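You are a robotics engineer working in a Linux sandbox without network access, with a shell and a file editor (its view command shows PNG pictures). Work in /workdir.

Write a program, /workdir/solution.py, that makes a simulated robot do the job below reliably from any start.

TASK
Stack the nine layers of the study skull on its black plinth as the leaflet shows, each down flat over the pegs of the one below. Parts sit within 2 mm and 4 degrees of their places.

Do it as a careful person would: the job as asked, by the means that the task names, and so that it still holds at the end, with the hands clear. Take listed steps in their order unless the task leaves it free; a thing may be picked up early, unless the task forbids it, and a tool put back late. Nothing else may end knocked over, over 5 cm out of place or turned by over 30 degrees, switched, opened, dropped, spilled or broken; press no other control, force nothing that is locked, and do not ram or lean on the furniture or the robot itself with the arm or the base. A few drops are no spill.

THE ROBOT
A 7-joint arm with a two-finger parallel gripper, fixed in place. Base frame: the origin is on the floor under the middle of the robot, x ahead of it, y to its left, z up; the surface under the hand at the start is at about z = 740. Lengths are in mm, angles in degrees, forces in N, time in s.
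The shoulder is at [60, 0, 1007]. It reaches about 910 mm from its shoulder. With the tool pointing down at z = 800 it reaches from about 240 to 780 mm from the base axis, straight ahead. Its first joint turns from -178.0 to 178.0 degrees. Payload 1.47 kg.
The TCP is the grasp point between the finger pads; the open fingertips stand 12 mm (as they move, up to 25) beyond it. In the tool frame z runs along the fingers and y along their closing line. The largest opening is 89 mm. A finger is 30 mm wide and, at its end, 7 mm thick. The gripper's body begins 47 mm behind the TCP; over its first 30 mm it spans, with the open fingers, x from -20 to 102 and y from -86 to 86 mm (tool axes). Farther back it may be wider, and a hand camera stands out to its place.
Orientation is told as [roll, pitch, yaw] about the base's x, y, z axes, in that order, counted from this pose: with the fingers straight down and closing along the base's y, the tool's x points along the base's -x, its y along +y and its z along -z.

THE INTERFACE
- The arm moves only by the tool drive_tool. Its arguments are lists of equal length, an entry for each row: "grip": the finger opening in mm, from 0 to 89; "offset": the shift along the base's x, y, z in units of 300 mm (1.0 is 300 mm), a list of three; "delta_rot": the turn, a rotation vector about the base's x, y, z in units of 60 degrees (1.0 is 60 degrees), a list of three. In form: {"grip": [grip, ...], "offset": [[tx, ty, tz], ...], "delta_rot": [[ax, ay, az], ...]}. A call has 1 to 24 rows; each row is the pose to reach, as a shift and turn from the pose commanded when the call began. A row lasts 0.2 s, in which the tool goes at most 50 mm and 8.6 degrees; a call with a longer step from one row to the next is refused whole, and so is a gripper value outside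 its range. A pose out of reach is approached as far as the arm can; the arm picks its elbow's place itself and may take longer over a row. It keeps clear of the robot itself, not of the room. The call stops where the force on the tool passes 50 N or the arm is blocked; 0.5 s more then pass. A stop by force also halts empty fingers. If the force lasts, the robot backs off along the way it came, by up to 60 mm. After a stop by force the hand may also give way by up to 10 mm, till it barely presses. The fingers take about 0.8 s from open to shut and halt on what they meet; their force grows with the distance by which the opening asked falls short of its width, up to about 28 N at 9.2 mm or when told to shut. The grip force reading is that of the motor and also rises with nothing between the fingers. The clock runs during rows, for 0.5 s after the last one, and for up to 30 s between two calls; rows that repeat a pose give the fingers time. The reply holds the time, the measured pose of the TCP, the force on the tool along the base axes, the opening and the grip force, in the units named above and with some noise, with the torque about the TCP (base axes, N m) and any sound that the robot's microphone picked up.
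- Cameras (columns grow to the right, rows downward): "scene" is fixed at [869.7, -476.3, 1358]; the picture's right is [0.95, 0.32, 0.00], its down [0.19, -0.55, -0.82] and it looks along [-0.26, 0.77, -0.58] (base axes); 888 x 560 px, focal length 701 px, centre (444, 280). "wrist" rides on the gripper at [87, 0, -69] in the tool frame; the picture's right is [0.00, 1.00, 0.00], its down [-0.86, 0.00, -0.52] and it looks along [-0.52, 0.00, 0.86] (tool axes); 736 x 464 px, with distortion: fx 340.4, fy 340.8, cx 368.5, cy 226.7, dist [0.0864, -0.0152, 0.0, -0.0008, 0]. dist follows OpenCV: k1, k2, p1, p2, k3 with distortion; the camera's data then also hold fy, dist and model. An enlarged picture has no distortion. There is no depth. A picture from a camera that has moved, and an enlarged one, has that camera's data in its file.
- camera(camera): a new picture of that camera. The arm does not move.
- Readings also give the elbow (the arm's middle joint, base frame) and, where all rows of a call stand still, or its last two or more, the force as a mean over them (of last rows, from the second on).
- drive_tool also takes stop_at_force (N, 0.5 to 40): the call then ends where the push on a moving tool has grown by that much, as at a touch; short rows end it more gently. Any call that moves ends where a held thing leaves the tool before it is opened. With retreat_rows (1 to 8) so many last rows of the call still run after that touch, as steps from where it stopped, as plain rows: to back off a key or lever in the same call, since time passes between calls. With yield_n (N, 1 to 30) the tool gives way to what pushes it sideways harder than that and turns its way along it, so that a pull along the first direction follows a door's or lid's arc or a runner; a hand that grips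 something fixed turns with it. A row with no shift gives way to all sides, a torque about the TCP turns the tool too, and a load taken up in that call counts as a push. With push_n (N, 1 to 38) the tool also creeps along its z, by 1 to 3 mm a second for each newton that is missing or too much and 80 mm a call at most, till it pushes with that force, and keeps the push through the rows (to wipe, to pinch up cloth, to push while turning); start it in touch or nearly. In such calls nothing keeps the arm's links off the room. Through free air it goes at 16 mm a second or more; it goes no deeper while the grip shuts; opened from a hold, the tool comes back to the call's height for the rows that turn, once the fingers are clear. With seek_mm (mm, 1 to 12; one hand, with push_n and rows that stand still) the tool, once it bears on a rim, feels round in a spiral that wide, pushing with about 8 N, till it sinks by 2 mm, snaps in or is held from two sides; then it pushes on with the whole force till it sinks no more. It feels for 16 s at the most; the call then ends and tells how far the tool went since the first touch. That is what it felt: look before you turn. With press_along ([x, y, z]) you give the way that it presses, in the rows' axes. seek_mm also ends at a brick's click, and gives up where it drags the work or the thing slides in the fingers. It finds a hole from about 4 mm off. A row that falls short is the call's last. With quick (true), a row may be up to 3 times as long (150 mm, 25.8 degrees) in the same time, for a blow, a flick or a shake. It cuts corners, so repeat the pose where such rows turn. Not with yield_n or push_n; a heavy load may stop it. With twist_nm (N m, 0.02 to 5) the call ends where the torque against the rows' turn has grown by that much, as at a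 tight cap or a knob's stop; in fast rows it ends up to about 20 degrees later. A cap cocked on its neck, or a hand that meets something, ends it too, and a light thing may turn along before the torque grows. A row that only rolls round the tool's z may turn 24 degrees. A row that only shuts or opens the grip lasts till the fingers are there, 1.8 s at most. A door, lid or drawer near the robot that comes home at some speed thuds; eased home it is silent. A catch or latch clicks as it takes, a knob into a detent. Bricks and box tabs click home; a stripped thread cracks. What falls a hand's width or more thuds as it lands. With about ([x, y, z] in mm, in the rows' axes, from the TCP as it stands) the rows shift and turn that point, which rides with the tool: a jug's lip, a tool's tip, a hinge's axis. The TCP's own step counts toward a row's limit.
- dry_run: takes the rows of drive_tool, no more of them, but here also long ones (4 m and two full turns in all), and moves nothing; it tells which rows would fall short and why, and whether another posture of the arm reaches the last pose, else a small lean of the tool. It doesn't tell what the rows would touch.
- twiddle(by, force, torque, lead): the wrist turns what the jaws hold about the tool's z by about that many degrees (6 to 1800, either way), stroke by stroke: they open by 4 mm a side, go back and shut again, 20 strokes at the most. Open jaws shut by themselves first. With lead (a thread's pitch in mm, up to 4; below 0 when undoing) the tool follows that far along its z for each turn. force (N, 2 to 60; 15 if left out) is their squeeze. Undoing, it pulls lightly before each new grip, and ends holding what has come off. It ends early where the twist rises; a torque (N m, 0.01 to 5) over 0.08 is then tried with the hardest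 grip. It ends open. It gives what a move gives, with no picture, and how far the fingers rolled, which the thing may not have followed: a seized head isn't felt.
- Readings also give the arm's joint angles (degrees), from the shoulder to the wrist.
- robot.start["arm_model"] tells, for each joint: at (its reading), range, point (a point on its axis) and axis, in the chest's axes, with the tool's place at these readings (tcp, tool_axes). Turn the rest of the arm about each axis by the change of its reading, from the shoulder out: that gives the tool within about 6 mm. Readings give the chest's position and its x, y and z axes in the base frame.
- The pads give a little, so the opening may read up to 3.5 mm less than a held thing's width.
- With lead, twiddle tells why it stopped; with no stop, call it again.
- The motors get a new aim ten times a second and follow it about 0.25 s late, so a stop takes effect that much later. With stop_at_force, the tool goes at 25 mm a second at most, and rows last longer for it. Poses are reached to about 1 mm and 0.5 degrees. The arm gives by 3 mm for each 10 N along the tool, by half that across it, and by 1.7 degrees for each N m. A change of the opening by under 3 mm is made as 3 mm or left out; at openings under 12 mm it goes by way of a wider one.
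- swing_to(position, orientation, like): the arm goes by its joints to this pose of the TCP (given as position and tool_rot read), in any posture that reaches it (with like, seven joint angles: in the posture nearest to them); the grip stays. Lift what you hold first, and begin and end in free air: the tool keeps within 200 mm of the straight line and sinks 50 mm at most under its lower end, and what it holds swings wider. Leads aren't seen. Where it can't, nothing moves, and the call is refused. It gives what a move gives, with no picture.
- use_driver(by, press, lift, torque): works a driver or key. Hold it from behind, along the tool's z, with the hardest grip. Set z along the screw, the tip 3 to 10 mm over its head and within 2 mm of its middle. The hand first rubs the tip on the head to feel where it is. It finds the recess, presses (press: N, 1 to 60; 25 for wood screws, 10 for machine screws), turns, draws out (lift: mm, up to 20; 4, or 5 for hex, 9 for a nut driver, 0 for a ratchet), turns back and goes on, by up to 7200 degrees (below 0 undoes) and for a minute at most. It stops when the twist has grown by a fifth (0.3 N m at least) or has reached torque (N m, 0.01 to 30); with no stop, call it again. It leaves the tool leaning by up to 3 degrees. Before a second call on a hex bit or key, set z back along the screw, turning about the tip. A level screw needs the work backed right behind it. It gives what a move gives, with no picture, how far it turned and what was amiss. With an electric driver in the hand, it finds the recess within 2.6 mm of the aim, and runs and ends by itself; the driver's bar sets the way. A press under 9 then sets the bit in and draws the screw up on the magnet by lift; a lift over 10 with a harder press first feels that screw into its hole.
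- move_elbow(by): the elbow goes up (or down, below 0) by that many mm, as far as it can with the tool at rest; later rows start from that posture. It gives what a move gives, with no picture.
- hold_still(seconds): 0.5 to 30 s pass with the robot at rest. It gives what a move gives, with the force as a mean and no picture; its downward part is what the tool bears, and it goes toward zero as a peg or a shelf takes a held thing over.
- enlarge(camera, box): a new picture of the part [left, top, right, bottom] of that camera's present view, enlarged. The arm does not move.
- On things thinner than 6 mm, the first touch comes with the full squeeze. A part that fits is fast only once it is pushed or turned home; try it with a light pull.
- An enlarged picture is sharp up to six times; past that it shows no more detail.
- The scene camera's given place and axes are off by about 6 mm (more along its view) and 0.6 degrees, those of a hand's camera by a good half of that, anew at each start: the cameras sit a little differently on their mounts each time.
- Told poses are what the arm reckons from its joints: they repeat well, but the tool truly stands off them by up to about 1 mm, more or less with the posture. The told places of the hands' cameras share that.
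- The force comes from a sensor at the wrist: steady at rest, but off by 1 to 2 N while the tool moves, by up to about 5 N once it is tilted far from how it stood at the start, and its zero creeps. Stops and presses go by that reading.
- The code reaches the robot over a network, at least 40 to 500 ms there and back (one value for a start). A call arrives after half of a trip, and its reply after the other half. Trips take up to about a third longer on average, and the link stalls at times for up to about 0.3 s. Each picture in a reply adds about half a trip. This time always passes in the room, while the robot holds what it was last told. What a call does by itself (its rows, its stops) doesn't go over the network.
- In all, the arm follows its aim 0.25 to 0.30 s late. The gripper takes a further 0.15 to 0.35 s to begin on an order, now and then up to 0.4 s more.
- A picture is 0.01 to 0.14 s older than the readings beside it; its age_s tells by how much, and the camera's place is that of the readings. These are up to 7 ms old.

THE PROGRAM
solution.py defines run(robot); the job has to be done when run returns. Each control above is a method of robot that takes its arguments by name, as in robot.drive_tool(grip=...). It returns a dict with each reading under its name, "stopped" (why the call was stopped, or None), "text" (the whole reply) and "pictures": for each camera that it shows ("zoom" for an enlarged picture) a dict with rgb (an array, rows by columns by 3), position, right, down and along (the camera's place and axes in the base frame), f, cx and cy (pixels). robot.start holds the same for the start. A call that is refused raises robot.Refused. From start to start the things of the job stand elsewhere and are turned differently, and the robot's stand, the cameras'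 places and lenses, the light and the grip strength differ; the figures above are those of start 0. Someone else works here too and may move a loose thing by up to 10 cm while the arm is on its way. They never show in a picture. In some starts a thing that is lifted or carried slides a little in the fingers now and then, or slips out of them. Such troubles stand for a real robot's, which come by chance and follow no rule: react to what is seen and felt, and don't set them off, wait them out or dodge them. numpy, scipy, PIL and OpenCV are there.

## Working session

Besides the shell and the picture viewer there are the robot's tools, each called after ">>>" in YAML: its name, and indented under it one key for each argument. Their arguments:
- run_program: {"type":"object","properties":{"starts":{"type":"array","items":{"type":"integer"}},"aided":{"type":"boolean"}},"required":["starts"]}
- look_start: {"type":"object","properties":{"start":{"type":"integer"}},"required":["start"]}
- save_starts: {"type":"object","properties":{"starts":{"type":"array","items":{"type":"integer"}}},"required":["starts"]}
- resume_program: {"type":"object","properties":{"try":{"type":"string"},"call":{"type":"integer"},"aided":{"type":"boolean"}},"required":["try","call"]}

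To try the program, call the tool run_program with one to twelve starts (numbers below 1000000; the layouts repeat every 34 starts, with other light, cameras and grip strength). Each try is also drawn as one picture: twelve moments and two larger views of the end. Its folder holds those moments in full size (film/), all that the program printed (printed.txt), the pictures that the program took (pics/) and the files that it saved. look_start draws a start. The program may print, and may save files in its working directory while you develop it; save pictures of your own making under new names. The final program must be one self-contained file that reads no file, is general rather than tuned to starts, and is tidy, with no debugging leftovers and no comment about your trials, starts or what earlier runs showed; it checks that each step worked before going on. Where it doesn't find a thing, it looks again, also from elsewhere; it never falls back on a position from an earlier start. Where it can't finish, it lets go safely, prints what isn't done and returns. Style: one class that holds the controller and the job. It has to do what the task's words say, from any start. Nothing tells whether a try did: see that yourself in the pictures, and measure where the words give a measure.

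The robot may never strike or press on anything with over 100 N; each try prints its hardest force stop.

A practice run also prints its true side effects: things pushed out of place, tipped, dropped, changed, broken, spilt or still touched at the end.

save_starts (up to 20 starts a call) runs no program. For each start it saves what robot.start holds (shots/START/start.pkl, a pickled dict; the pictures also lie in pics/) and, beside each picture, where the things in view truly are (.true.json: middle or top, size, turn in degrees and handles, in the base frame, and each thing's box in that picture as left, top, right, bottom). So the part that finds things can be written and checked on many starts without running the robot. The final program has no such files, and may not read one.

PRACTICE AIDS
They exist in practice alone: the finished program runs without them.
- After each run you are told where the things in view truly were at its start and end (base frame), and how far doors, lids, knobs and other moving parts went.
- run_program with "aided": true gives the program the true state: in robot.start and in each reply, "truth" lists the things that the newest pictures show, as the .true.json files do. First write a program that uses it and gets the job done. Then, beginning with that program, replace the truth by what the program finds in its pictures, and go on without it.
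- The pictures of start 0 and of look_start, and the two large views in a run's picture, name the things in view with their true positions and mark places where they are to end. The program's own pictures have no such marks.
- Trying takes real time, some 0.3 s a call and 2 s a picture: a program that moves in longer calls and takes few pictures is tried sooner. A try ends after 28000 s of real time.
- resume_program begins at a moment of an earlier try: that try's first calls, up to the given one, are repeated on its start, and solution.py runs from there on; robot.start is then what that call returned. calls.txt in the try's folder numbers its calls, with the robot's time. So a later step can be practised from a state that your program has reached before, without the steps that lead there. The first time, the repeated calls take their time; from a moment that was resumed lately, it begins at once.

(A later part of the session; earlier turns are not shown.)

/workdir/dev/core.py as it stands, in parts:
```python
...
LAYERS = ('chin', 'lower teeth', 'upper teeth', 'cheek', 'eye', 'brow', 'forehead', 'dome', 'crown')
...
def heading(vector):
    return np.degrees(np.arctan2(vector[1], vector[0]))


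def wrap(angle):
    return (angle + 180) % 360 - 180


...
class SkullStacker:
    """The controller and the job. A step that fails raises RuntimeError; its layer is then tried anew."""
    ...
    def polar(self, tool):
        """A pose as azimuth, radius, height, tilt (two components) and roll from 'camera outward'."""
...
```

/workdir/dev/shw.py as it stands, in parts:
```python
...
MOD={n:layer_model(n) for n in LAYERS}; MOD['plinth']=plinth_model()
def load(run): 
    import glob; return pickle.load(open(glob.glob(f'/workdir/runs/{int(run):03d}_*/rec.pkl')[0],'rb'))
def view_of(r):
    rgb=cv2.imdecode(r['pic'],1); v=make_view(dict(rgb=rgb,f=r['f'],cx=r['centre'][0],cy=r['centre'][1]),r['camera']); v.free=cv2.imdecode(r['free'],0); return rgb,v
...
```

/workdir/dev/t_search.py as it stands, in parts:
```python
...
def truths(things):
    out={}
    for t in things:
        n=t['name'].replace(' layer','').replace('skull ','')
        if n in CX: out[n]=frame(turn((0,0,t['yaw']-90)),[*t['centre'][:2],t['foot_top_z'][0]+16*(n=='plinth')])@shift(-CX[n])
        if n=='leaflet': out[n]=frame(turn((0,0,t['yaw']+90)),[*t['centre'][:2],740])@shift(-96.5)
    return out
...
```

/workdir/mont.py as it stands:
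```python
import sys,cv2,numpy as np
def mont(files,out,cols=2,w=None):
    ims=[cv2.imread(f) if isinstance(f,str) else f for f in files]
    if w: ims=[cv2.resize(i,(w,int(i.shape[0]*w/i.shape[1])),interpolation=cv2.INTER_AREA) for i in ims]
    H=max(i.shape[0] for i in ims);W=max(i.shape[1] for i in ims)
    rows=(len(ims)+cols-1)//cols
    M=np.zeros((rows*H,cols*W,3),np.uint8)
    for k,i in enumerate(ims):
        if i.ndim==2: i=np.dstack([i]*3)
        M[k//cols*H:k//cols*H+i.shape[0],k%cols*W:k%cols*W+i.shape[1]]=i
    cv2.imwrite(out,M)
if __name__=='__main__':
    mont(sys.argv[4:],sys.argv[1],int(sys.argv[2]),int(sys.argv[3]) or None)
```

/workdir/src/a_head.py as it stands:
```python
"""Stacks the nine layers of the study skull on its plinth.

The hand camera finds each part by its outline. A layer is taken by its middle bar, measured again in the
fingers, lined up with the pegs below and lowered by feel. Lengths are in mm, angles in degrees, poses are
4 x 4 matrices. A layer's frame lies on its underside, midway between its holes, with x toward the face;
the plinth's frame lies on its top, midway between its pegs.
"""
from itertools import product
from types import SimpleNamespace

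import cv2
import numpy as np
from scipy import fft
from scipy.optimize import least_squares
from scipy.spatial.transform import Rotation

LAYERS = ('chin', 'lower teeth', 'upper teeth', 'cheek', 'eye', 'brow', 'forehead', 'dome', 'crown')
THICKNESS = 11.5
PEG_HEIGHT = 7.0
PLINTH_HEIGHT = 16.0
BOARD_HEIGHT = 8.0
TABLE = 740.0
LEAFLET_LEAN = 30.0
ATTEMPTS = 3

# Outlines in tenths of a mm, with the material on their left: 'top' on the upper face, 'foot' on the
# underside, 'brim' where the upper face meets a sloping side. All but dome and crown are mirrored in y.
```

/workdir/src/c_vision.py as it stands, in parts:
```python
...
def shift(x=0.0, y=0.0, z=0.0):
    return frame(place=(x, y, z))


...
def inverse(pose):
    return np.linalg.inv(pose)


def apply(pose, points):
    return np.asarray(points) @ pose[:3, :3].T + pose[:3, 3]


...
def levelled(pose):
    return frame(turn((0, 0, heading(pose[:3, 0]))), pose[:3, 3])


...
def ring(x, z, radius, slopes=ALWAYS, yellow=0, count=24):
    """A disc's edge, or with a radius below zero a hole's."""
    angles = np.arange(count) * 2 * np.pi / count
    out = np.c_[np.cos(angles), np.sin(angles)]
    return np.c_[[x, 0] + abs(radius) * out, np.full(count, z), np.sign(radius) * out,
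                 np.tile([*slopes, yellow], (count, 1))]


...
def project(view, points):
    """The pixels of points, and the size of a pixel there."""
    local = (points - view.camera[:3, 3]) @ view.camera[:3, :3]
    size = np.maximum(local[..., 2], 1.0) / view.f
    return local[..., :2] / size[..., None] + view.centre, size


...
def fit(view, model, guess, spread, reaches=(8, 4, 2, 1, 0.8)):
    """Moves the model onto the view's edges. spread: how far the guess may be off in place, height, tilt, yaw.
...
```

View /workdir/start0/pics/000_scene.png

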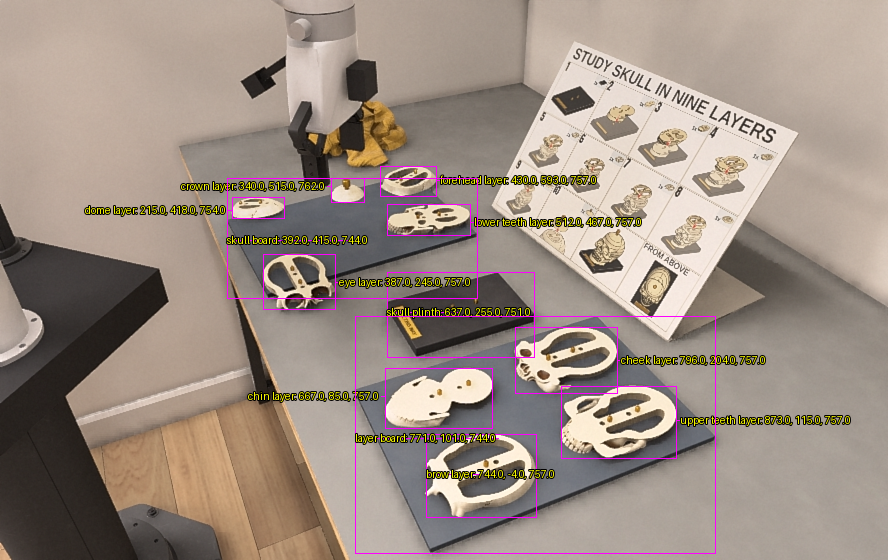

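```bash
cd /workdir && ls runs | tail -5 && ls runs/*010* runs/*010*/film && cat dev/shw.py && cat dev/t_plan.py && cat shots/3/pics/*scene*.true.json | head -c 3500
```

```text
006_start3
007_start3
008_start3
009_start3
010_start3
runs/010_start3:
calls.txt
film
film.png
pics
printed.txt
rec.pkl
solution.py
trace.txt

runs/010_start3/film:
00_0s.png
01_30s.png
02_59s.png
03_79s.png
04_102s.png
05_136s.png
06_171s.png
07_213s.png
08_269s.png
09_316s.png
10_398s.png
11_455s.png
import sys,pickle; sys.path[:0]=['/workdir','/workdir/dev']
from core import *
from mont import mont
MOD={n:layer_model(n) for n in LAYERS}; MOD['plinth']=plinth_model()
def load(run): 
    import glob; return pickle.load(open(glob.glob(f'/workdir/runs/{int(run):03d}_*/rec.pkl')[0],'rb'))
def view_of(r):
    rgb=cv2.imdecode(r['pic'],1); v=make_view(dict(rgb=rgb,f=r['f'],cx=r['centre'][0],cy=r['centre'][1]),r['camera']); v.free=cv2.imdecode(r['free'],0); return rgb,v
def show(r,tag=''):
    rgb,v=view_of(r); im=rgb[...,::-1].copy(); m=MOD[r['name']]
    cv2.drawContours(im,cv2.findContours(v.free,cv2.RETR_LIST,cv2.CHAIN_APPROX_SIMPLE)[0],-1,(255,100,0),1)
    P=r['found'] if r['found'] is not None else r['guess']
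    f=fit(v,m,P,(.01,.01,.01,.01),(.8,))
    eye=apply(inverse(P),v.camera[:3,3]); ray=m[:,:3]-eye; sl=(ray[:,:2]*m[:,3:5]).sum(1)/-ray[:,2]
    for pts,col in ((m[(sl>=m[:,5])&(sl<=m[:,6]),:3],(0,0,255)),(getattr(f,'points',np.zeros((0,3))),(0,200,0))):
        for p in project(v,apply(P,pts))[0]: cv2.circle(im,tuple(np.round(p.clip(-999,1999)*16).astype(int).tolist()),18,col,-1,cv2.LINE_AA,4)
    cv2.putText(im,f"{tag} {r['who']} {r['name']} {f.support:.2f}",(5,20),0,.6,(255,0,255),2); return im
if __name__=='__main__':
    R=load(sys.argv[1]); mont([show(R[int(i)],i) for i in sys.argv[2:]],'/workdir/a.png',3 if len(sys.argv)>6 else 2,600)
import sys,time,pickle,json; sys.path[:0]=['/workdir','/workdir/dev']
from t_search import truths
from core import *
LF=pickle.load(open('dev/leaflets.pkl','rb')); holds={}
for s in range(34):
    st=pickle.load(open(f'shots/{s}/start.pkl','rb')); T=truths(json.load(open(f'shots/{s}/pics/000_scene.true.json'))['things'])
    j=SkullStacker(SimpleNamespace(start=st)); j.holds=holds; j.places=dict(T); j.places['leaflet']=LF[s]@spin(y=-60); o=[]
    for k,n in enumerate(LAYERS):
        j.stacked=k
        if n not in T: o.append(n+'?'); continue
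        h=j.plan(n)
        if h is None:
            can=[round(tilt_of(h.tool)) for h in holds[n] if j.allows(T[n]@h.tool) and j.allows(shift(z=25)@T[n]@h.tool)]
            p=j.polar(T[n]); o.append(f'{n}:NONE r{p[1]:.0f} bar{wrap(heading(T[n][:3,0])-p[0]):.0f} pick{min(can,default=None)}')
        elif h.cost>8 or max(abs(j.polar(e@h.tool)[5]) for e in(T[n],T['plinth']))>160: o.append(f"{n}:p{tilt_of(h.tool):.0f} c{h.cost:.0f} roll{j.polar(T[n]@h.tool)[5]:.0f},{j.polar(T['plinth']@h.tool)[5]:.0f}")
    print(s,o)
for n in holds:
    h=min(holds[n],key=lambda h:h.cost); print(n,len(holds[n]),h.opening,round(h.cost,1),h.tool[:3,3].round(1))
{"time_s": 0.0, "things": [{"name": "skull plinth", "centre": [539.0, -184.0, 751.0], "size": [110.0, 176.0, 23.0], "yaw": -10.0, "tilt": 0, "foot_top_z": [740.0, 763.0], "box": [364, 231, 494, 329]}, {"name": "chin layer", "centre": [394.0, -365.0, 757.0], "size": [74.0, 134.0, 18.0], "yaw": -89.0, "tilt": 0, "foot_top_z": [748.0, 766.0], "box": [535, 231, 610, 283]}, {"name": "lower teeth layer", "centre": [566.0, -9.0, 757.0], "size": [81.0, 140.0, 18.0], "yaw": -92.0, "tilt": 0, "foot_top_z": [748.0, 766.0], "box": [296, 301, 373, 368]}, {"name": "upper teeth layer", "centre": [569.0, -479.0, 757.0], "size": [91.0, 142.0, 18.0], "yaw": -89.0, "tilt": 0, "foot_top_z": [748.0, 766.0], "box": [492, 152, 562, 198]}, {"name": "cheek layer", "centre": [570.0, -361.0, 757.0], "size": [91.0, 135.0, 18.0], "yaw": -89.0, "tilt": 0, "foot_top_z": [748.0, 766.0], "box": [450, 184, 523, 238]}, {"name": "eye layer", "centre": [373.0, -18.0, 757.0], "size": [89.0, 129.0, 18.0], "yaw": 29.0, "tilt": 0, "foot_top_z": [748.0, 766.0], "box": [402, 365, 476, 452]}, {"name": "brow layer", "centre": [436.0, -503.0, 757.0], "size": [89.0, 125.0, 18.0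], "yaw": -4.0, "tilt": 0, "foot_top_z": [748.0, 766.0], "box": [564, 179, 628, 226]}, {"name": "forehead layer", "centre": [655.0, 107.0, 757.0], "size": [85.0, 106.0, 18.0], "yaw": -68.0, "tilt": 0, "foot_top_z": [748.0, 766.0], "box": [198, 326, 274, 378]}, {"name": "dome layer", "centre": [439.0, 135.0, 756.0], "size": [75.0, 90.0, 16.0], "yaw": -1.0, "tilt": 0, "foot_top_z": [748.0, 764.0], "box": [286, 426, 354, 489]}, {"name": "crown layer", "centre": [529.0, 102.0, 762.0], "size": [52.0, 58.0, 29.0], "yaw": -128.0, "tilt": 0, "foot_top_z": [748.0, 777.0], "box": [272, 378, 316, 421]}, {"name": "layer board", "centre": [484.0, -422.0, 744.0], "size": [238.0, 350.0, 8.0], "yaw": -89.0, "tilt": 0, "foot_top_z": [740.0, 748.0], "box": [424, 142, 672, 311]}, {"name": "skull leaflet", "centre": [839.0, -211.0, 873.0], "size": [420.0, 193.0, 265.0], "yaw": -81.0, "tilt": 0, "foot_top_z": [740.0, 1005.0], "box": [157, 0, 424, 285]}, {"name": "skull board", "centre": [483.0, 53.0, 744.0], "size": [238.0, 350.0, 8.0], "yaw": -92.0, "tilt": 0, "foot_top_z": [740.0, 748.0], "box": [197, 282, 497, 552]}]}
```

View /workdir/runs/010_start3/film.png

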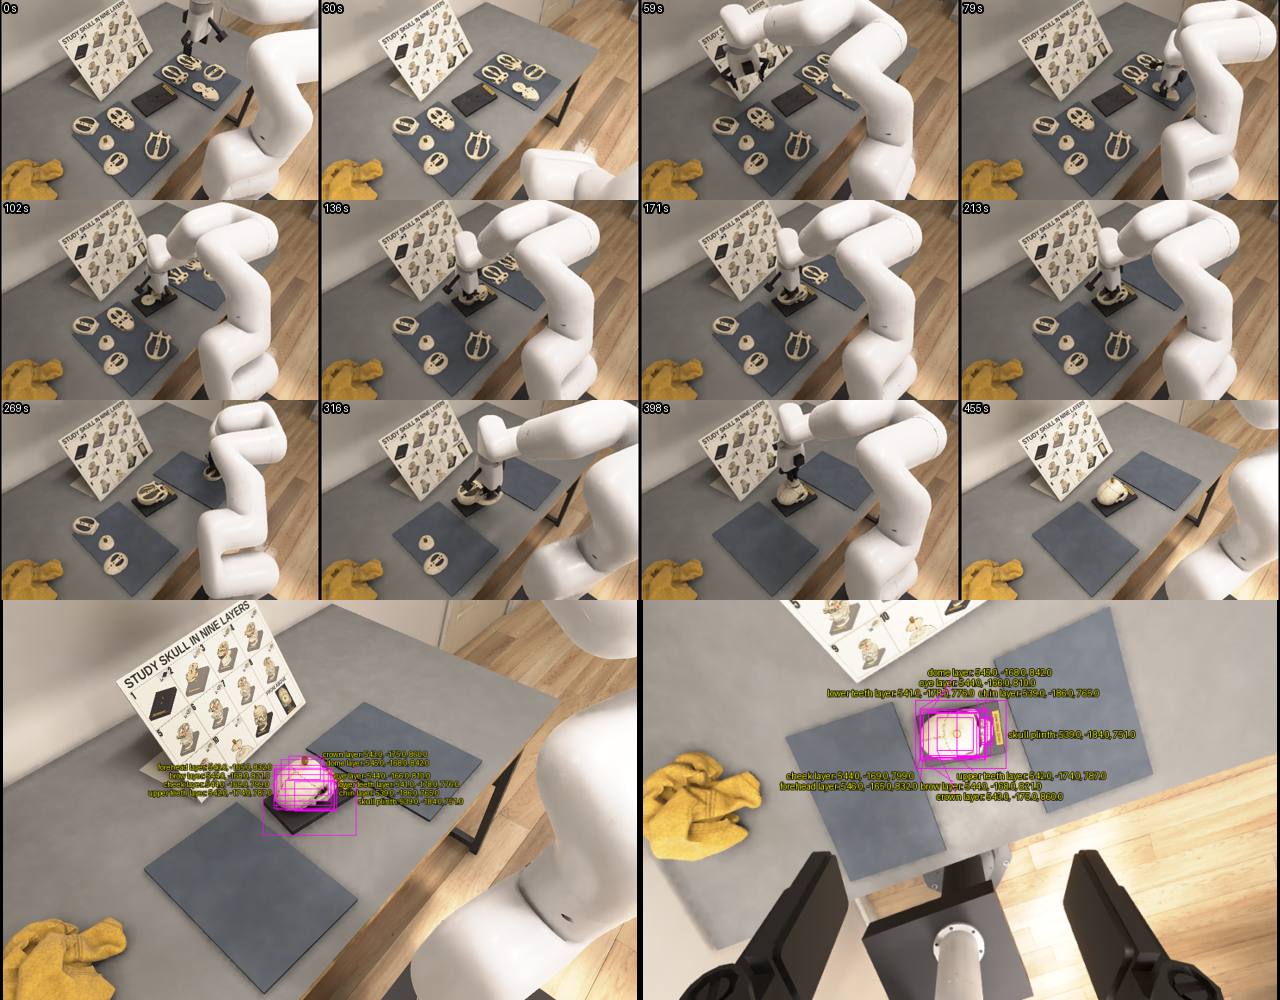

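```bash
cd /workdir && grep -v "^   \.\| plan" runs/010_start3/trace.txt | cut -c1-190 | head -150
```

```text
SURVEY {'plint': 0.63, 'chin': 0.94, 'lower': 0.76, 'upper': 0.94, 'cheek': 0.97, 'eye': 0.51, 'brow': 0.9, 'foreh': 0.93, 'dome': 0.48, 'crown': 0.38}
SURVEY {'plint': 0.71, 'chin': 0.94, 'lower': 0.76, 'upper': 0.94, 'cheek': 0.97, 'eye': 0.51, 'brow': 0.9, 'foreh': 0.93, 'dome': 0.48, 'crown': 0.38}
SURVEY {'plint': 0.76, 'chin': 0.94, 'lower': 0.96, 'upper': 0.94, 'cheek': 0.97, 'eye': 1.0, 'brow': 0.9, 'foreh': 0.93, 'dome': 0.48, 'crown': 0.99}
SURVEY {'plint': 0.76, 'chin': 0.94, 'lower': 0.96, 'upper': 0.94, 'cheek': 0.97, 'eye': 1.0, 'brow': 0.9, 'foreh': 0.93, 'dome': 0.48, 'crown': 0.99}
SURVEY {'plint': 0.76, 'chin': 0.94, 'lower': 0.96, 'upper': 0.94, 'cheek': 0.97, 'eye': 1.0, 'brow': 0.9, 'foreh': 0.93, 'dome': 0.94, 'crown': 0.99}
 M 0 sight lower teeth sup 0.98 sc 0.98 vs guess [-0.0, 1.08, -1.8][-1.24, 0.55, -0.07] z 743.52 tilt 0.43
 M 1 sight lower teeth sup 0.99 sc 0.97 vs guess [-1.37, -1.76, 0.89][0.19, 0.58, -0.16] z 744.42 tilt 0.43
 M 2 sight lower teeth sup 0.96 sc 0.96 vs guess [-4.53, 3.87, -0.01][0.29, -0.07, 0.02] z 744.43 tilt 0.33
 M 3 sight lower teeth sup 0.97 sc 0.97 vs guess [6.85, -3.83, 0.45][-0.38, -0.12, -0.02] z 744.84 tilt 0.35
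 M 4 sight lower teeth sup 0.98 sc 0.96 vs guess [2.39, 5.47, 0.35][0.16, -0.41, 0.02] z 745.16 tilt 0.25
 M 5 sight lower teeth sup 0.98 sc 0.98 vs guess [-5.28, 3.61, -0.36][0.27, -0.02, -0.06] z 744.76 tilt 0.27
MOUNT [1.53, -1.49, -4.87][-0.05, 0.37, 0.21]
PICK chin
 M 6 sight chin sup 1.00 sc 1.00 vs guess [1.85, 3.8, 2.69][1.7, 1.21, 0.14] z 748.38 tilt 0.27
 feel_down left 0.48 xy [-0.4   0.41]
   T moved chin [395.0, -365.0, 757.0] -89.0 -> [394.0, -365.0, 771.0] -89.0 0
   T moved chin [394.0, -365.0, 771.0] -89.0 -> [426.0, -161.0, 826.0] -10.0 2
 M 7 measure_held chin sup 0.88 sc 0.75 vs guess [-0.15, -0.07, -0.37][0.02, 0.04, -0.27] z 817.08 tilt 1.72
 M 8 measure_stack plinth sup 0.79 sc 0.44 vs guess [5.57, 1.84, -2.44][-0.08, -0.05, -0.28] z 756.50 tilt 0.10
   T moved chin [426.0, -161.0, 826.0] -10.0 -> [540.0, -186.0, 777.0] -10.0 0
 M 9 measure_held chin sup 0.97 sc 0.84 vs guess [0.02, 0.16, -0.03][-0.04, 0.03, 0.09] z 768.08 tilt 0.06
   T moved chin [539.0, -186.0, 776.0] -10.0 -> [539.0, -186.0, 765.0] -10.0 0
 feel_down left 1.57 xy [-0.29  0.04]
 M 10 is_seated chin sup 0.97 sc 0.97 vs guess [0.04, 0.13, -0.17][0.27, -0.06, -0.01] z 756.32 tilt 0.28
PICK lower teeth
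 M 11 sight lower teeth sup 1.00 sc 0.55 vs guess [0.41, -4.62, 3.68][-0.0, 0.24, 0.06] z 748.44 tilt 0.14
 feel_down left 0.1 xy [0.43 0.1 ]
   T moved lower teeth [566.0, -8.0, 757.0] -92.0 -> [567.0, -9.0, 772.0] -92.0 0
   T moved lower teeth [567.0, -9.0, 772.0] -92.0 -> [426.0, -158.0, 836.0] -10.0 0
 M 12 measure_held lower teeth sup 0.87 sc 0.32 vs guess [0.19, -0.37, -0.02][0.01, -0.19, 0.6] z 827.39 tilt 0.11
 M 13 measure_stack chin sup 0.99 sc 0.99 vs guess [0.05, 0.35, 0.02][0.12, -0.12, 0.06] z 756.52 tilt 0.17
   T moved lower teeth [427.0, -158.0, 836.0] -10.0 -> [542.0, -179.0, 788.0] -10.0 0
 M 14 measure_held lower teeth sup 0.94 sc 0.36 vs guess [0.26, -0.31, -0.42][-0.03, 0.12, -0.04] z 778.92 tilt 0.26
   T moved lower teeth [542.0, -178.0, 788.0] -10.0 -> [541.0, -179.0, 776.0] -10.0 0
 feel_down left 1.36 xy [ 0.01 -0.08]
 M 15 is_seated lower teeth sup 0.96 sc 0.96 vs guess [-0.29, -0.0, -0.57][0.22, -0.08, -0.14] z 767.45 tilt 0.23
PICK upper teeth
 M 16 sight upper teeth sup 0.96 sc 0.65 vs guess [2.7, 3.45, 4.49][0.42, 0.41, 0.19] z 748.22 tilt 0.12
 feel_down left -0.28 xy [-0.43  0.19]
   T moved upper teeth [569.0, -479.0, 757.0] -88.0 -> [569.0, -479.0, 772.0] -88.0 0
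   T moved upper teeth [569.0, -479.0, 772.0] -88.0 -> [428.0, -154.0, 849.0] -10.0 1
 M 17 measure_held upper teeth sup 0.92 sc 0.43 vs guess [-0.09, -0.26, 0.31][0.01, -0.09, 0.25] z 840.06 tilt 0.29
 M 18 measure_stack lower teeth sup 0.95 sc 0.95 vs guess [-0.23, 0.36, -0.1][0.14, -0.11, -0.14] z 767.92 tilt 0.18
   T moved upper teeth [428.0, -154.0, 849.0] -10.0 -> [542.0, -174.0, 798.0] -10.0 0
 M 19 measure_held upper teeth sup 0.88 sc 0.41 vs guess [0.22, -0.12, -0.0][-0.02, -0.03, 0.05] z 789.36 tilt 0.06
   T moved upper teeth [542.0, -174.0, 798.0] -10.0 -> [543.0, -174.0, 800.0] -10.0 0
   T moved upper teeth [543.0, -174.0, 799.0] -10.0 -> [543.0, -174.0, 787.0] -10.0 0
 feel_down left 1.36 xy [-0.02 -0.07]
 M 20 is_seated upper teeth sup 0.92 sc 0.92 vs guess [0.05, -0.18, -0.78][0.19, -0.08, -0.03] z 778.64 tilt 0.21
PICK cheek
 M 21 sight cheek sup 0.97 sc 0.76 vs guess [2.23, 3.32, 4.59][0.13, 0.34, -0.09] z 748.32 tilt 0.10
 feel_down left 0.32 xy [0.23 0.05]
   T moved cheek [570.0, -361.0, 757.0] -89.0 -> [570.0, -361.0, 772.0] -89.0 0
   T moved cheek [570.0, -361.0, 772.0] -89.0 -> [430.0, -148.0, 859.0] -10.0 0
 M 22 measure_held cheek sup 0.86 sc 0.51 vs guess [-0.07, -0.1, -0.02][0.01, -0.03, -0.1] z 849.88 tilt 0.22
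 M 23 measure_stack upper teeth sup 0.94 sc 0.89 vs guess [-0.01, 0.06, -0.48][0.11, -0.13, -0.01] z 778.94 tilt 0.17
   T moved cheek [430.0, -148.0, 859.0] -10.0 -> [544.0, -170.0, 810.0] -10.0 0
 M 24 measure_held cheek sup 0.87 sc 0.51 vs guess [0.24, -0.23, 0.04][0.04, 0.04, -0.01] z 801.54 tilt 0.06
   T moved cheek [544.0, -169.0, 810.0] -10.0 -> [544.0, -169.0, 799.0] -10.0 0
 feel_down left 1.4 xy [-0.16 -0.37]
 M 25 is_seated cheek sup 0.97 sc 0.97 vs guess [-0.0, 0.31, -0.65][0.12, -0.08, -0.28] z 789.79 tilt 0.15
PICK eye
 M 26 sight eye sup 1.00 sc 0.82 vs guess [3.64, -1.23, 3.1][-0.52, 0.44, -0.32] z 747.96 tilt 0.08
 feel_down left -0.14 xy [-0.13  0.07]
   T moved eye [373.0, -18.0, 757.0] 29.0 -> [373.0, -19.0, 772.0] 29.0 0
   T moved eye [373.0, -19.0, 772.0] 29.0 -> [431.0, -145.0, 871.0] -10.0 0
 M 27 measure_held eye sup 0.94 sc 0.55 vs guess [-0.12, 0.38, 0.35][0.03, -0.09, 0.03] z 862.64 tilt 0.25
 M 28 measure_stack cheek sup 0.97 sc 0.91 vs guess [0.28, 0.51, -0.92][-0.11, 0.1, -0.27] z 789.52 tilt 0.15
   T moved eye [431.0, -145.0, 871.0] -10.0 -> [543.0, -166.0, 821.0] -10.0 0
 M 29 measure_held eye sup 0.92 sc 0.53 vs guess [-0.07, -0.17, -0.0][-0.04, 0.04, 0.01] z 811.98 tilt 0.13
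   T moved eye [545.0, -166.0, 821.0] -10.0 -> [544.0, -166.0, 810.0] -11.0 0
 feel_down left 2.09 xy [ 0.32 -0.21]
 M 30 is_seated eye sup 0.99 sc 0.99 vs guess [-0.01, 0.28, -0.12][-0.08, 0.17, -0.07] z 800.89 tilt 0.19
PICK brow
 M 31 sight brow sup 0.95 sc 0.79 vs guess [4.31, -2.18, 3.71][-0.15, -0.79, -0.16] z 748.29 tilt 0.16
 feel_down left 0.85 xy [ 0.4  -0.27]
   T moved brow [437.0, -503.0, 757.0] -4.0 -> [436.0, -502.0, 772.0] -4.0 0
   T moved brow [436.0, -502.0, 772.0] -4.0 -> [432.0, -147.0, 882.0] -10.0 0
 M 32 measure_held brow sup 0.91 sc 0.53 vs guess [0.14, 0.56, 0.08][0.03, 0.04, 0.36] z 872.77 tilt 0.22
 M 33 measure_stack eye sup 0.97 sc 0.96 vs guess [0.01, 0.53, -0.46][-0.08, 0.11, -0.08] z 800.55 tilt 0.14
   T moved brow [432.0, -147.0, 882.0] -10.0 -> [543.0, -167.0, 831.0] -10.0 0
 M 34 measure_held brow sup 0.86 sc 0.50 vs guess [-0.13, -0.01, -0.23][0.02, -0.06, -0.04] z 822.24 tilt 0.14
   T moved brow [543.0, -167.0, 831.0] -10.0 -> [544.0, -168.0, 833.0] -11.0 0
   T moved brow [544.0, -167.0, 832.0] -10.0 -> [544.0, -168.0, 821.0] -11.0 0
 feel_down left 1.89 xy [ 0.41 -0.62]
 M 35 is_seated brow sup 0.96 sc 0.96 vs guess [0.63, 0.1, 0.09][-0.18, 0.1, -0.11] z 812.14 tilt 0.20
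PICK forehead
 M 36 sight forehead sup 0.99 sc 0.79 vs guess [3.39, 4.16, 4.82][0.28, 0.17, -0.49] z 748.10 tilt 0.20
 feel_down left -0.28 xy [-0.09 -0.39]
   T moved forehead [655.0, 107.0, 757.0] -68.0 -> [655.0, 107.0, 772.0] -68.0 0
   T moved forehead [655.0, 107.0, 772.0] -68.0 -> [432.0, -144.0, 893.0] -11.0 0
 M 37 measure_held forehead sup 0.85 sc 0.48 vs guess [0.14, -0.18, 0.33][-0.19, -0.03, 0.34] z 884.44 tilt 0.09
 M 38 measure_stack brow sup 0.89 sc 0.89 vs guess [0.23, -0.22, 0.51][0.08, -0.08, -0.12] z 812.56 tilt 0.11
   T moved forehead [433.0, -144.0, 893.0] -11.0 -> [546.0, -165.0, 844.0] -10.0 0
 M 39 measure_held forehead sup 0.94 sc 0.54 vs guess [-0.38, 0.13, -0.13][0.25, -0.08, -0.1] z 835.26 tilt 0.27
   T moved forehead [545.0, -165.0, 844.0] -10.0 -> [546.0, -165.0, 832.0] -11.0 0
 feel_down left 1.23 xy [ 0.48 -0.32]
 M 40 is_seated forehead sup 0.81 sc 0.81 vs guess [0.55, 0.49, -0.86][0.29, 0.02, -0.22] z 823.21 tilt 0.29
PICK dome
 M 41 sight dome sup 1.00 sc 0.85 vs guess [2.54, 2.78, 7.06][1.13, -0.47, -0.35] z 748.13 tilt 0.11
 feel_down left 0.58 xy [ 0.35 -0.31]
   T moved dome [439.0, 135.0, 756.0] -1.0 -> [439.0, 135.0, 771.0] -1.0 0
   T moved dome [439.0, 135.0, 771.0] -1.0 -> [432.0, -147.0, 903.0] -11.0 0
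 M 42 measure_held dome sup 0.87 sc 0.51 vs guess [0.15, 0.1, 0.31][-0.21, 0.08, -0.13] z 895.60 tilt 0.33
 M 43 measure_stack forehead sup 0.84 sc 0.84 vs guess [0.46, 0.65, -0.4][0.12, -0.1, -0.19] z 823.67 tilt 0.16
   T moved dome [432.0, -147.0, 903.0] -11.0 -> [545.0, -168.0, 854.0] -11.0 0
 M 44 measure_held dome sup 0.88 sc 0.51 vs guess [-0.11, -0.1, -0.3][0.16, -0.15, -0.01] z 845.91 tilt 0.23
   T moved dome [545.0, -169.0, 854.0] -11.0 -> [545.0, -168.0, 842.0] -11.0 0
 feel_down left 1.3 xy [-0.05 -0.12]
 M 45 is_seated dome sup 0.67 sc 0.67 vs guess [0.37, -0.16, -0.64][0.21, -0.03, 0.17] z 834.53 tilt 0.21
PICK crown
 M 46 sight crown sup 1.00 sc 1.00 vs guess [-3.67, 2.78, 5.21][0.16, 0.32, -0.83] z 747.90 tilt 0.42
 feel_down left 0.55 xy [0.41 0.24]
   T moved crown [529.0, 102.0, 762.0] -128.0 -> [529.0, 102.0, 777.0] -128.0 0
   T moved crown [529.0, 102.0, 777.0] -128.0 -> [564.0, -47.0, 908.0] -21.0 1
   T moved crown [564.0, -47.0, 908.0] -21.0 -> [565.0, -62.0, 921.0] -11.0 0
 M 47 measure_held crown sup 0.99 sc 0.80 vs guess [-0.15, -0.38, 0.3][-0.31, 0.06, -0.41] z 906.68 tilt 0.50
 M 48 measure_stack dome sup 0.70 sc 0.70 vs guess [-0.08, 0.24, -0.13][0.04, -0.01, 0.17] z 835.03 tilt 0.04
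   T moved crown [565.0, -62.0, 921.0] -11.0 -> [544.0, -175.0, 871.0] -10.0 1
 M 49 measure_held crown sup 0.70 sc 0.57 vs guess [0.03, 0.74, 0.1][0.61, -0.04, 0.29] z 857.11 tilt 0.64
   T moved crown [543.0, -175.0, 872.0] -10.0 -> [543.0, -175.0, 860.0] -10.0 0
 feel_down left 1.16 xy [-0.28  0.21]
 M 50 is_seated crown NONE
PICK crown
 M 51 sight crown NONE
SURVEY {'crown': 0.46}
SURVEY {'crown': 0.46}
SURVEY {'crown': 0.46}
SURVEY {'crown': 0.46}
SURVEY {'crown': 0.46}
SURVEY {'crown': 0.46}
SURVEY {'crown': 0.46}
PICK crown
```

```bash
cd /workdir && python3 dev/t_plan.py && python3 -c "
import pickle,json,numpy as np,sys
sys.path[:0]=['/workdir','/workdir/dev']
st=pickle.load(open('shots/3/start.pkl','rb')); print(st['arm_model']['range'])
from t_search import truths
from core import *
for s in range(34):
    st=pickle.load(open(f'shots/{s}/start.pkl','rb')); T=truths(json.load(open(f'shots/{s}/pics/000_scene.true.json'))['things'])
    j=SkullStacker(SimpleNamespace(start=st))
    print(s,' '.join(f'{n[:3]} {j.polar(T[n])[1]:.0f}/{wrap(heading(T[n][:3,0])-j.polar(T[n])[0]):.0f}' for n in ('plinth',)+LAYERS if n in T), round(j.shoulder[2]))
"
```

```text
0 ['upper teeth:p36 c36 roll35,19', 'cheek:p16 c16 roll28,19']
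1 ['lower teeth:p0 c5 roll-0,-167', 'upper teeth:NONE r833 bar-142 pick36', 'cheek:p8 c11 roll13,13']
2 ['upper teeth:p16 c16 roll-6,161', 'forehead:p16 c16 roll-39,-19', 'dome:p0 c6 roll-1,161']
3 []
4 ['upper teeth:p16 c17 roll40,-18']
5 ['lower teeth:p0 c5 roll-2,167', 'upper teeth:NONE r837 bar171 pick30', 'cheek:p8 c8 roll30,167']
6 ['forehead:p0 c0 roll-8,-167']
7 ['lower teeth:p8 c15 roll-48,11', 'upper teeth:NONE r738 bar99 pickNone']
8 []
9 ['lower teeth:p0 c5 roll-164,110', 'upper teeth:p8 c13 roll-21,-71']
10 ['lower teeth:p0 c5 roll173,39']
11 []
12 ['upper teeth:p16 c17 roll-45,40']
13 ['upper teeth:p16 c21 roll31,-143']
14 []
15 ['lower teeth:p0 c5 roll174,3', 'upper teeth:p30 c32 roll54,3']
16 ['upper teeth:p8 c10 roll34,-77']
17 ['upper teeth:p8 c10 roll23,110']
18 ['upper teeth:p16 c17 roll-68,-12', 'forehead:p16 c16 roll-32,-12']
19 ['upper teeth:NONE r822 bar67 pickNone', 'eye:p0 c0 roll1,178']
20 ['upper teeth:p30 c31 roll51,-159']
21 ['upper teeth:NONE r824 bar74 pickNone', 'eye:p0 c0 roll-7,-169']
22 ['lower teeth:p0 c5 roll5,-174', 'upper teeth:p16 c19 roll49,-174', 'eye:p0 c0 roll-171,6']
23 ['forehead:p0 c0 roll5,-170']
24 ['lower teeth:p24 c28 roll-15,12', 'upper teeth:NONE r813 bar23 pick16']
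25 ['dome:p0 c6 roll-13,-165']
26 ['upper teeth:p16 c17 roll-57,14']
27 ['upper teeth:p24 c26 roll35,-158', 'crown?']
28 ['upper teeth:p8 c10 roll36,5']
29 []
30 ['upper teeth:NONE r804 bar-78 pickNone']
31 ['upper teeth:p36 c49 roll54,-147']
32 ['upper teeth:p30 c35 roll-54,-75']
33 ['forehead:NONE r720 bar-91 pickNone']
chin 14 86 0.0 [22.   0.  20.4]
lower teeth 35 18 5.1 [-16.5   0.   28.5]
upper teeth 185 20 1.8 [-20.   0.  28.]
cheek 194 22 0.0 [-4.   0.  27.5]
eye 200 24 0.0 [-12.    0.   27.5]
brow 185 24 0.0 [ 0.   0.  27.5]
forehead 130 24 0.0 [-14.    0.   27.5]
dome 36 18 6.1 [ 9.3  0.  28.5]
crown 84 28 0.0 [-1.8  0.  42. ]
[[-175.0, 175.0], [-116.0, 118.0], [-175.0, 175.0], [-3.0, 181.0], [-175.0, 175.0], [-95.0, 178.0], [-175.0, 175.0]]
0 pli 637/-161 chi 620/-145 low 662/166 upp 818/-145 che 766/-153 eye 411/-79 bro 684/-137 for 685/-171 dom 446/123 cro 584/-121 1007
1 pli 597/13 chi 635/-141 low 637/180 upp 833/-142 che 767/13 eye 455/-9 bro 694/-155 for 697/87 dom 432/43 cro 567/-116 1007
2 pli 621/161 chi 558/-145 low 637/177 upp 787/-6 che 705/-153 eye 422/96 bro 624/-136 for 749/141 dom 462/-1 cro 609/117 1007
3 pli 512/-80 chi 501/-132 low 519/179 upp 697/-136 che 627/-144 eye 320/-56 bro 628/-41 for 591/-168 dom 403/-111 cro 477/129 1007
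4 pli 503/162 chi 550/-138 low 582/-179 upp 748/-139 che 686/-147 eye 412/-66 bro 643/34 for 634/107 dom 421/-98 cro 511/154 1007
5 pli 638/-13 chi 588/-141 low 635/178 upp 837/171 che 729/-150 eye 452/9 bro 719/8 for 715/-145 dom 596/86 cro 498/-86 1007
6 pli 434/-166 chi 430/-143 low 524/51 upp 669/-51 che 574/-153 eye 328/-166 bro 502/-131 for 609/-8 dom 362/146 cro 431/-6 1007
7 pli 491/-168 chi 499/-131 low 536/131 upp 738/99 che 625/-143 eye 308/64 bro 585/-123 for 539/172 dom 293/159 cro 367/105 1007
8 pli 470/-152 chi 411/-141 low 448/-0 upp 610/-142 che 554/-152 eye 267/-83 bro 471/41 for 604/-131 dom 339/133 cro 434/-54 1007
9 pli 482/109 chi 534/-130 low 566/-163 upp 740/159 che 656/-141 eye 325/-170 bro 636/99 for 578/31 dom 304/169 cro 451/-177 1007
10 pli 518/37 chi 435/-146 low 583/173 upp 653/9 che 583/-155 eye 347/-35 bro 524/-122 for 602/-11 dom 410/-143 cro 485/145 1007
11 pli 427/-156 chi 491/-128 low 509/-2 upp 702/-92 che 611/-140 eye 318/-42 bro 563/56 for 517/132 dom 271/156 cro 365/99 1007
12 pli 383/-140 chi 522/-131 low 510/-113 upp 753/135 che 646/-142 eye 359/-89 bro 609/-123 for 548/163 dom 255/167 cro 387/174 1007
13 pli 508/37 chi 578/-151 low 637/176 upp 774/-150 che 731/-158 eye 416/-150 bro 637/-82 for 713/127 dom 461/111 cro 571/-178 1007
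14 pli 488/-158 chi 497/-133 low 575/129 upp 693/-136 che 643/-50 eye 357/-174 bro 581/-17 for 694/70 dom 416/169 cro 330/-72 1007
15 pli 543/3 chi 556/-148 low 652/174 upp 799/52 che 706/-156 eye 520/150 bro 616/-138 for 720/-11 dom 497/84 cro 524/-15 1007
16 pli 619/102 chi 527/-146 low 607/-20 upp 725/-146 che 675/-154 eye 351/173 bro 601/-105 for 665/6 dom 522/23 cro 481/-163 1007
17 pli 445/-68 chi 498/-146 low 609/175 upp 724/-157 che 645/-154 eye 411/172 bro 568/39 for 687/171 dom 423/156 cro 567/-48 1007
18 pli 608/168 chi 517/-173 low 696/156 upp 729/112 che 686/-175 eye 540/-83 bro 571/-73 for 753/148 dom 649/150 cro 747/40 1007
19 pli 641/178 chi 588/-141 low 657/-164 upp 822/67 che 729/-150 eye 444/1 bro 685/123 for 726/171 dom 430/-53 cro 563/139 1007
20 pli 548/-158 chi 530/-142 low 587/177 upp 801/50 che 672/-151 eye 411/-118 bro 601/-132 for 651/78 dom 420/60 cro 540/-73 1007
21 pli 628/11 chi 566/-142 low 663/158 upp 824/74 che 707/-150 eye 443/173 bro 684/-46 for 715/-72 dom 452/158 cro 563/65 1007
22 pli 524/6 chi 564/-126 low 525/-174 upp 756/-131 che 678/-138 eye 328/-171 bro 657/-119 for 632/4 dom 302/-24 cro 461/-57 1007
23 pli 457/-169 chi 459/-141 low 541/147 upp 707/80 che 662/-144 eye 327/23 bro 567/41 for 612/5 dom 338/152 cro 423/151 1007
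24 pli 623/-167 chi 565/-50 low 705/165 upp 813/23 che 731/-149 eye 471/179 bro 668/-131 for 711/106 dom 474/114 cro 560/165 1007
25 pli 607/-165 chi 505/-144 low 616/171 upp 703/-144 che 685/-158 eye 436/35 bro 594/163 for 731/-157 dom 471/-13 cro 587/138 1007
26 pli 502/-166 chi 462/-138 low 543/166 upp 738/122 che 642/-152 eye 338/167 bro 549/128 for 646/95 dom 379/-51 cro 509/80 1007
27 pli 476/22 chi 594/-145 low 591/179 upp 792/-145 che 740/-153 eye 435/-82 bro 672/65 for 664/-116 dom 392/161 1007
28 pli 524/-174 chi 528/-143 low 605/20 upp 728/-143 che 672/-152 eye 423/92 bro 599/-133 for 705/-56 dom 424/-130 cro 487/-18 1007
29 pli 337/18 chi 358/52 low 543/-86 upp 628/-43 che 530/-150 eye 283/16 bro 500/-145 for 547/44 dom 328/139 cro 412/157 1007
30 pli 587/24 chi 519/-142 low 563/23 upp 804/-78 che 660/-151 eye 380/-78 bro 589/-42 for 711/-149 dom 433/156 cro 558/-77 1007
31 pli 514/35 chi 619/-124 low 508/62 upp 809/-129 che 728/-135 eye 360/-35 bro 713/-118 for 607/-110 dom 287/13 cro 434/9 1007
32 pli 527/-70 chi 556/-123 low 498/26 upp 805/-52 che 662/-135 eye 336/-158 bro 651/-116 for 484/170 dom 252/-26 cro 389/43 1007
33 pli 617/28 chi 489/-147 low 632/-139 upp 753/-36 che 638/-155 eye 377/10 bro 605/64 for 720/-91 dom 458/-117 cro 530/24 1007
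```

```bash
cd /workdir && python3 dev/shw.py 10 8 13 9 45 49 50 && ls runs/010_start3/pics | head -8 && tail -12 runs/010_start3/calls.txt
```

```text
000_scene.json
000_scene.png
000_wrist.json
000_wrist.png
005_zoom.json
005_zoom.png
008_zoom.json
008_zoom.png
232 434.1 s drive_tool
233 435.5 s drive_tool
234 435.6 s enlarge
235 441.0 s drive_tool
236 443.4 s drive_tool
237 443.5 s enlarge
238 448.7 s drive_tool
239 448.8 s enlarge
240 449.3 s camera
241 451.1 s drive_tool
242 452.6 s drive_tool
243 454.8 s drive_tool
```

View /workdir/a.png

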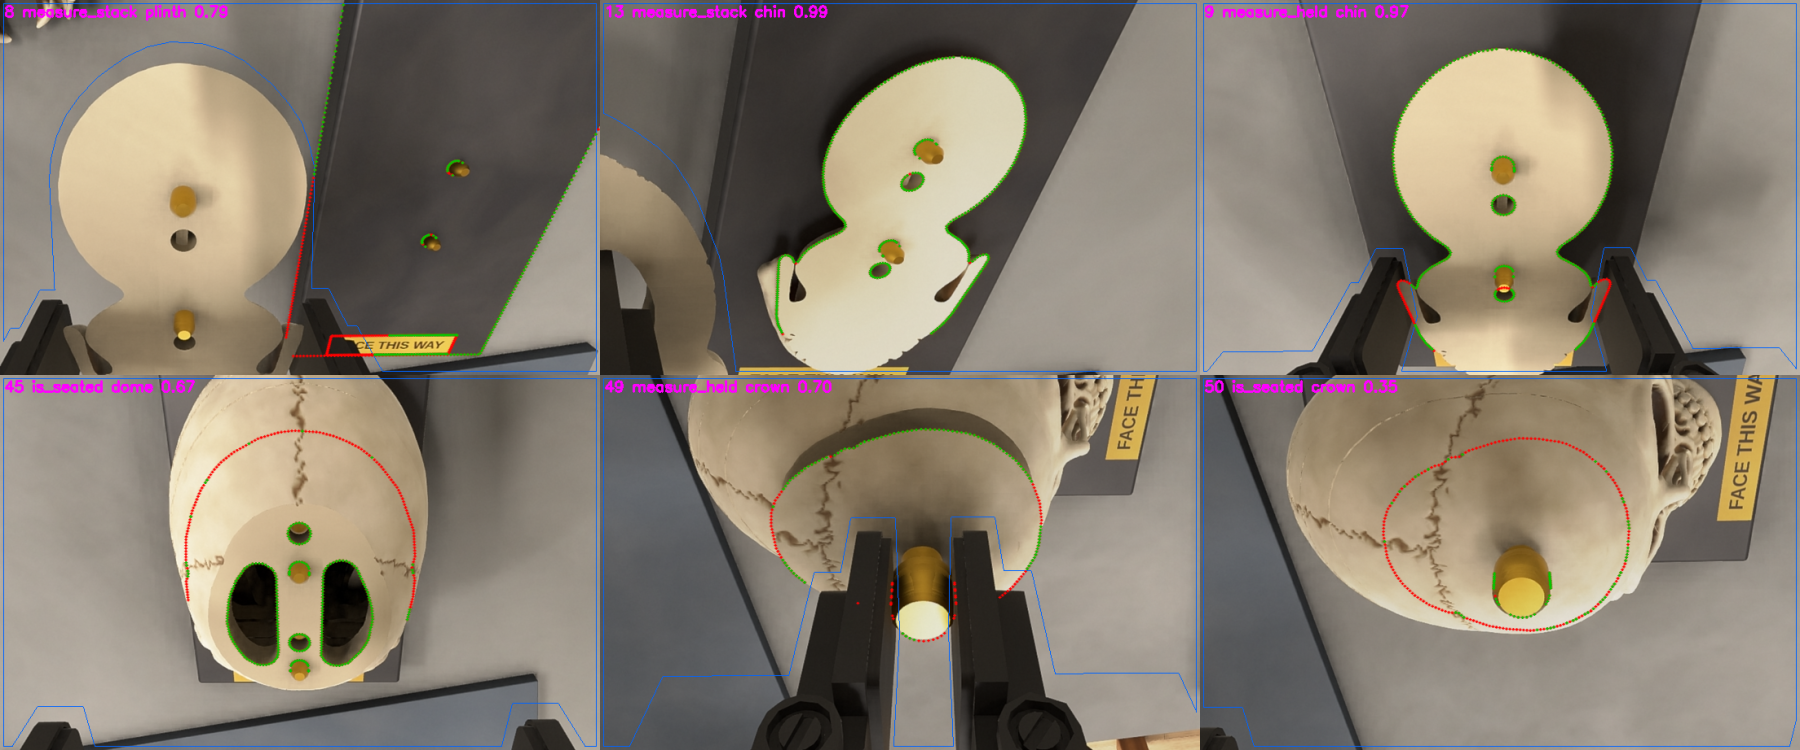

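```bash
cd /workdir && cat > /tmp/k.py <<'E'
import sys; sys.path[:0]=['/workdir','/workdir/dev']
from shw import *
R=load(10)
ims=[]
for i in (46,47,49,50):
    r=R[i]; rgb,v=view_of(r); P=r['found'] if r['found'] is not None else r['guess']
    m=MOD['crown']; k=m[m[:,2]>1]
    for dz in (0,-2.5,4,7):
        f=fit(v,k,shift(z=dz)@levelled(P),(10,3,.2,.2),(4,2,1,.8))
        print(i,dz,round(f.support,2),(inverse(P)@f.pose)[:3,3].round(2),len(getattr(f,'points',[])))
    c=project(v,apply(P,[[-1.8,0,22]]))[0][0].astype(int); s=int(16/project(v,apply(P,[[-1.8,0,22]]))[1][0])
    im=cv2.copyMakeBorder(rgb[...,::-1].copy(),200,200,200,200,0)[c[1]-s+200:c[1]+s+200,c[0]-s+200:c[0]+s+200]
    z=600/(2*s); im=cv2.resize(im,(600,600),interpolation=cv2.INTER_CUBIC)
    for rr,zz,col in((5.2,29.3,(0,0,255)),(6.9,26,(0,255,0)),(6.9,19,(255,0,0))):
        for p in project(v,apply(P,ring(-1.8,zz,rr,count=40)[:,:3]))[0]:
            cv2.circle(im,tuple(((p-c+s+.5)*z).astype(int).tolist()),2,col,-1)
    ims.append(im)
mont(ims,'/workdir/a.png',4,450)
E
python3 /tmp/k.py
```

```text
46 0 1.0 [-0.2  -0.56 -1.2 ] 40
46 -2.5 1.0 [-0.21 -0.91 -1.69] 40
46 4 1.0 [-0.12  0.61  0.38] 40
46 7 0.5 [-0.03  4.1   4.98] 20
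47 0 0.0 [-0.  0.  0.] 0
47 -2.5 0.0 [ 0.02  0.01 -2.5 ] 0
47 4 0.0 [-0.03 -0.02  4.  ] 0
47 7 0.0 [-0.05 -0.04  7.  ] 0
49 0 0.0 [-0.  0.  0.] 0
49 -2.5 0.0 [-0.01 -0.03 -2.5 ] 0
49 4 0.0 [0.02 0.04 4.  ] 0
49 7 0.0 [0.03 0.07 7.  ] 0
50 0 1.0 [-0.2  -0.79 -1.26] 39
50 -2.5 1.0 [-0.21 -1.24 -1.98] 39
50 4 1.0 [-0.14  1.05  1.53] 39
50 7 0.69 [-0.15  3.49  5.17] 27
```

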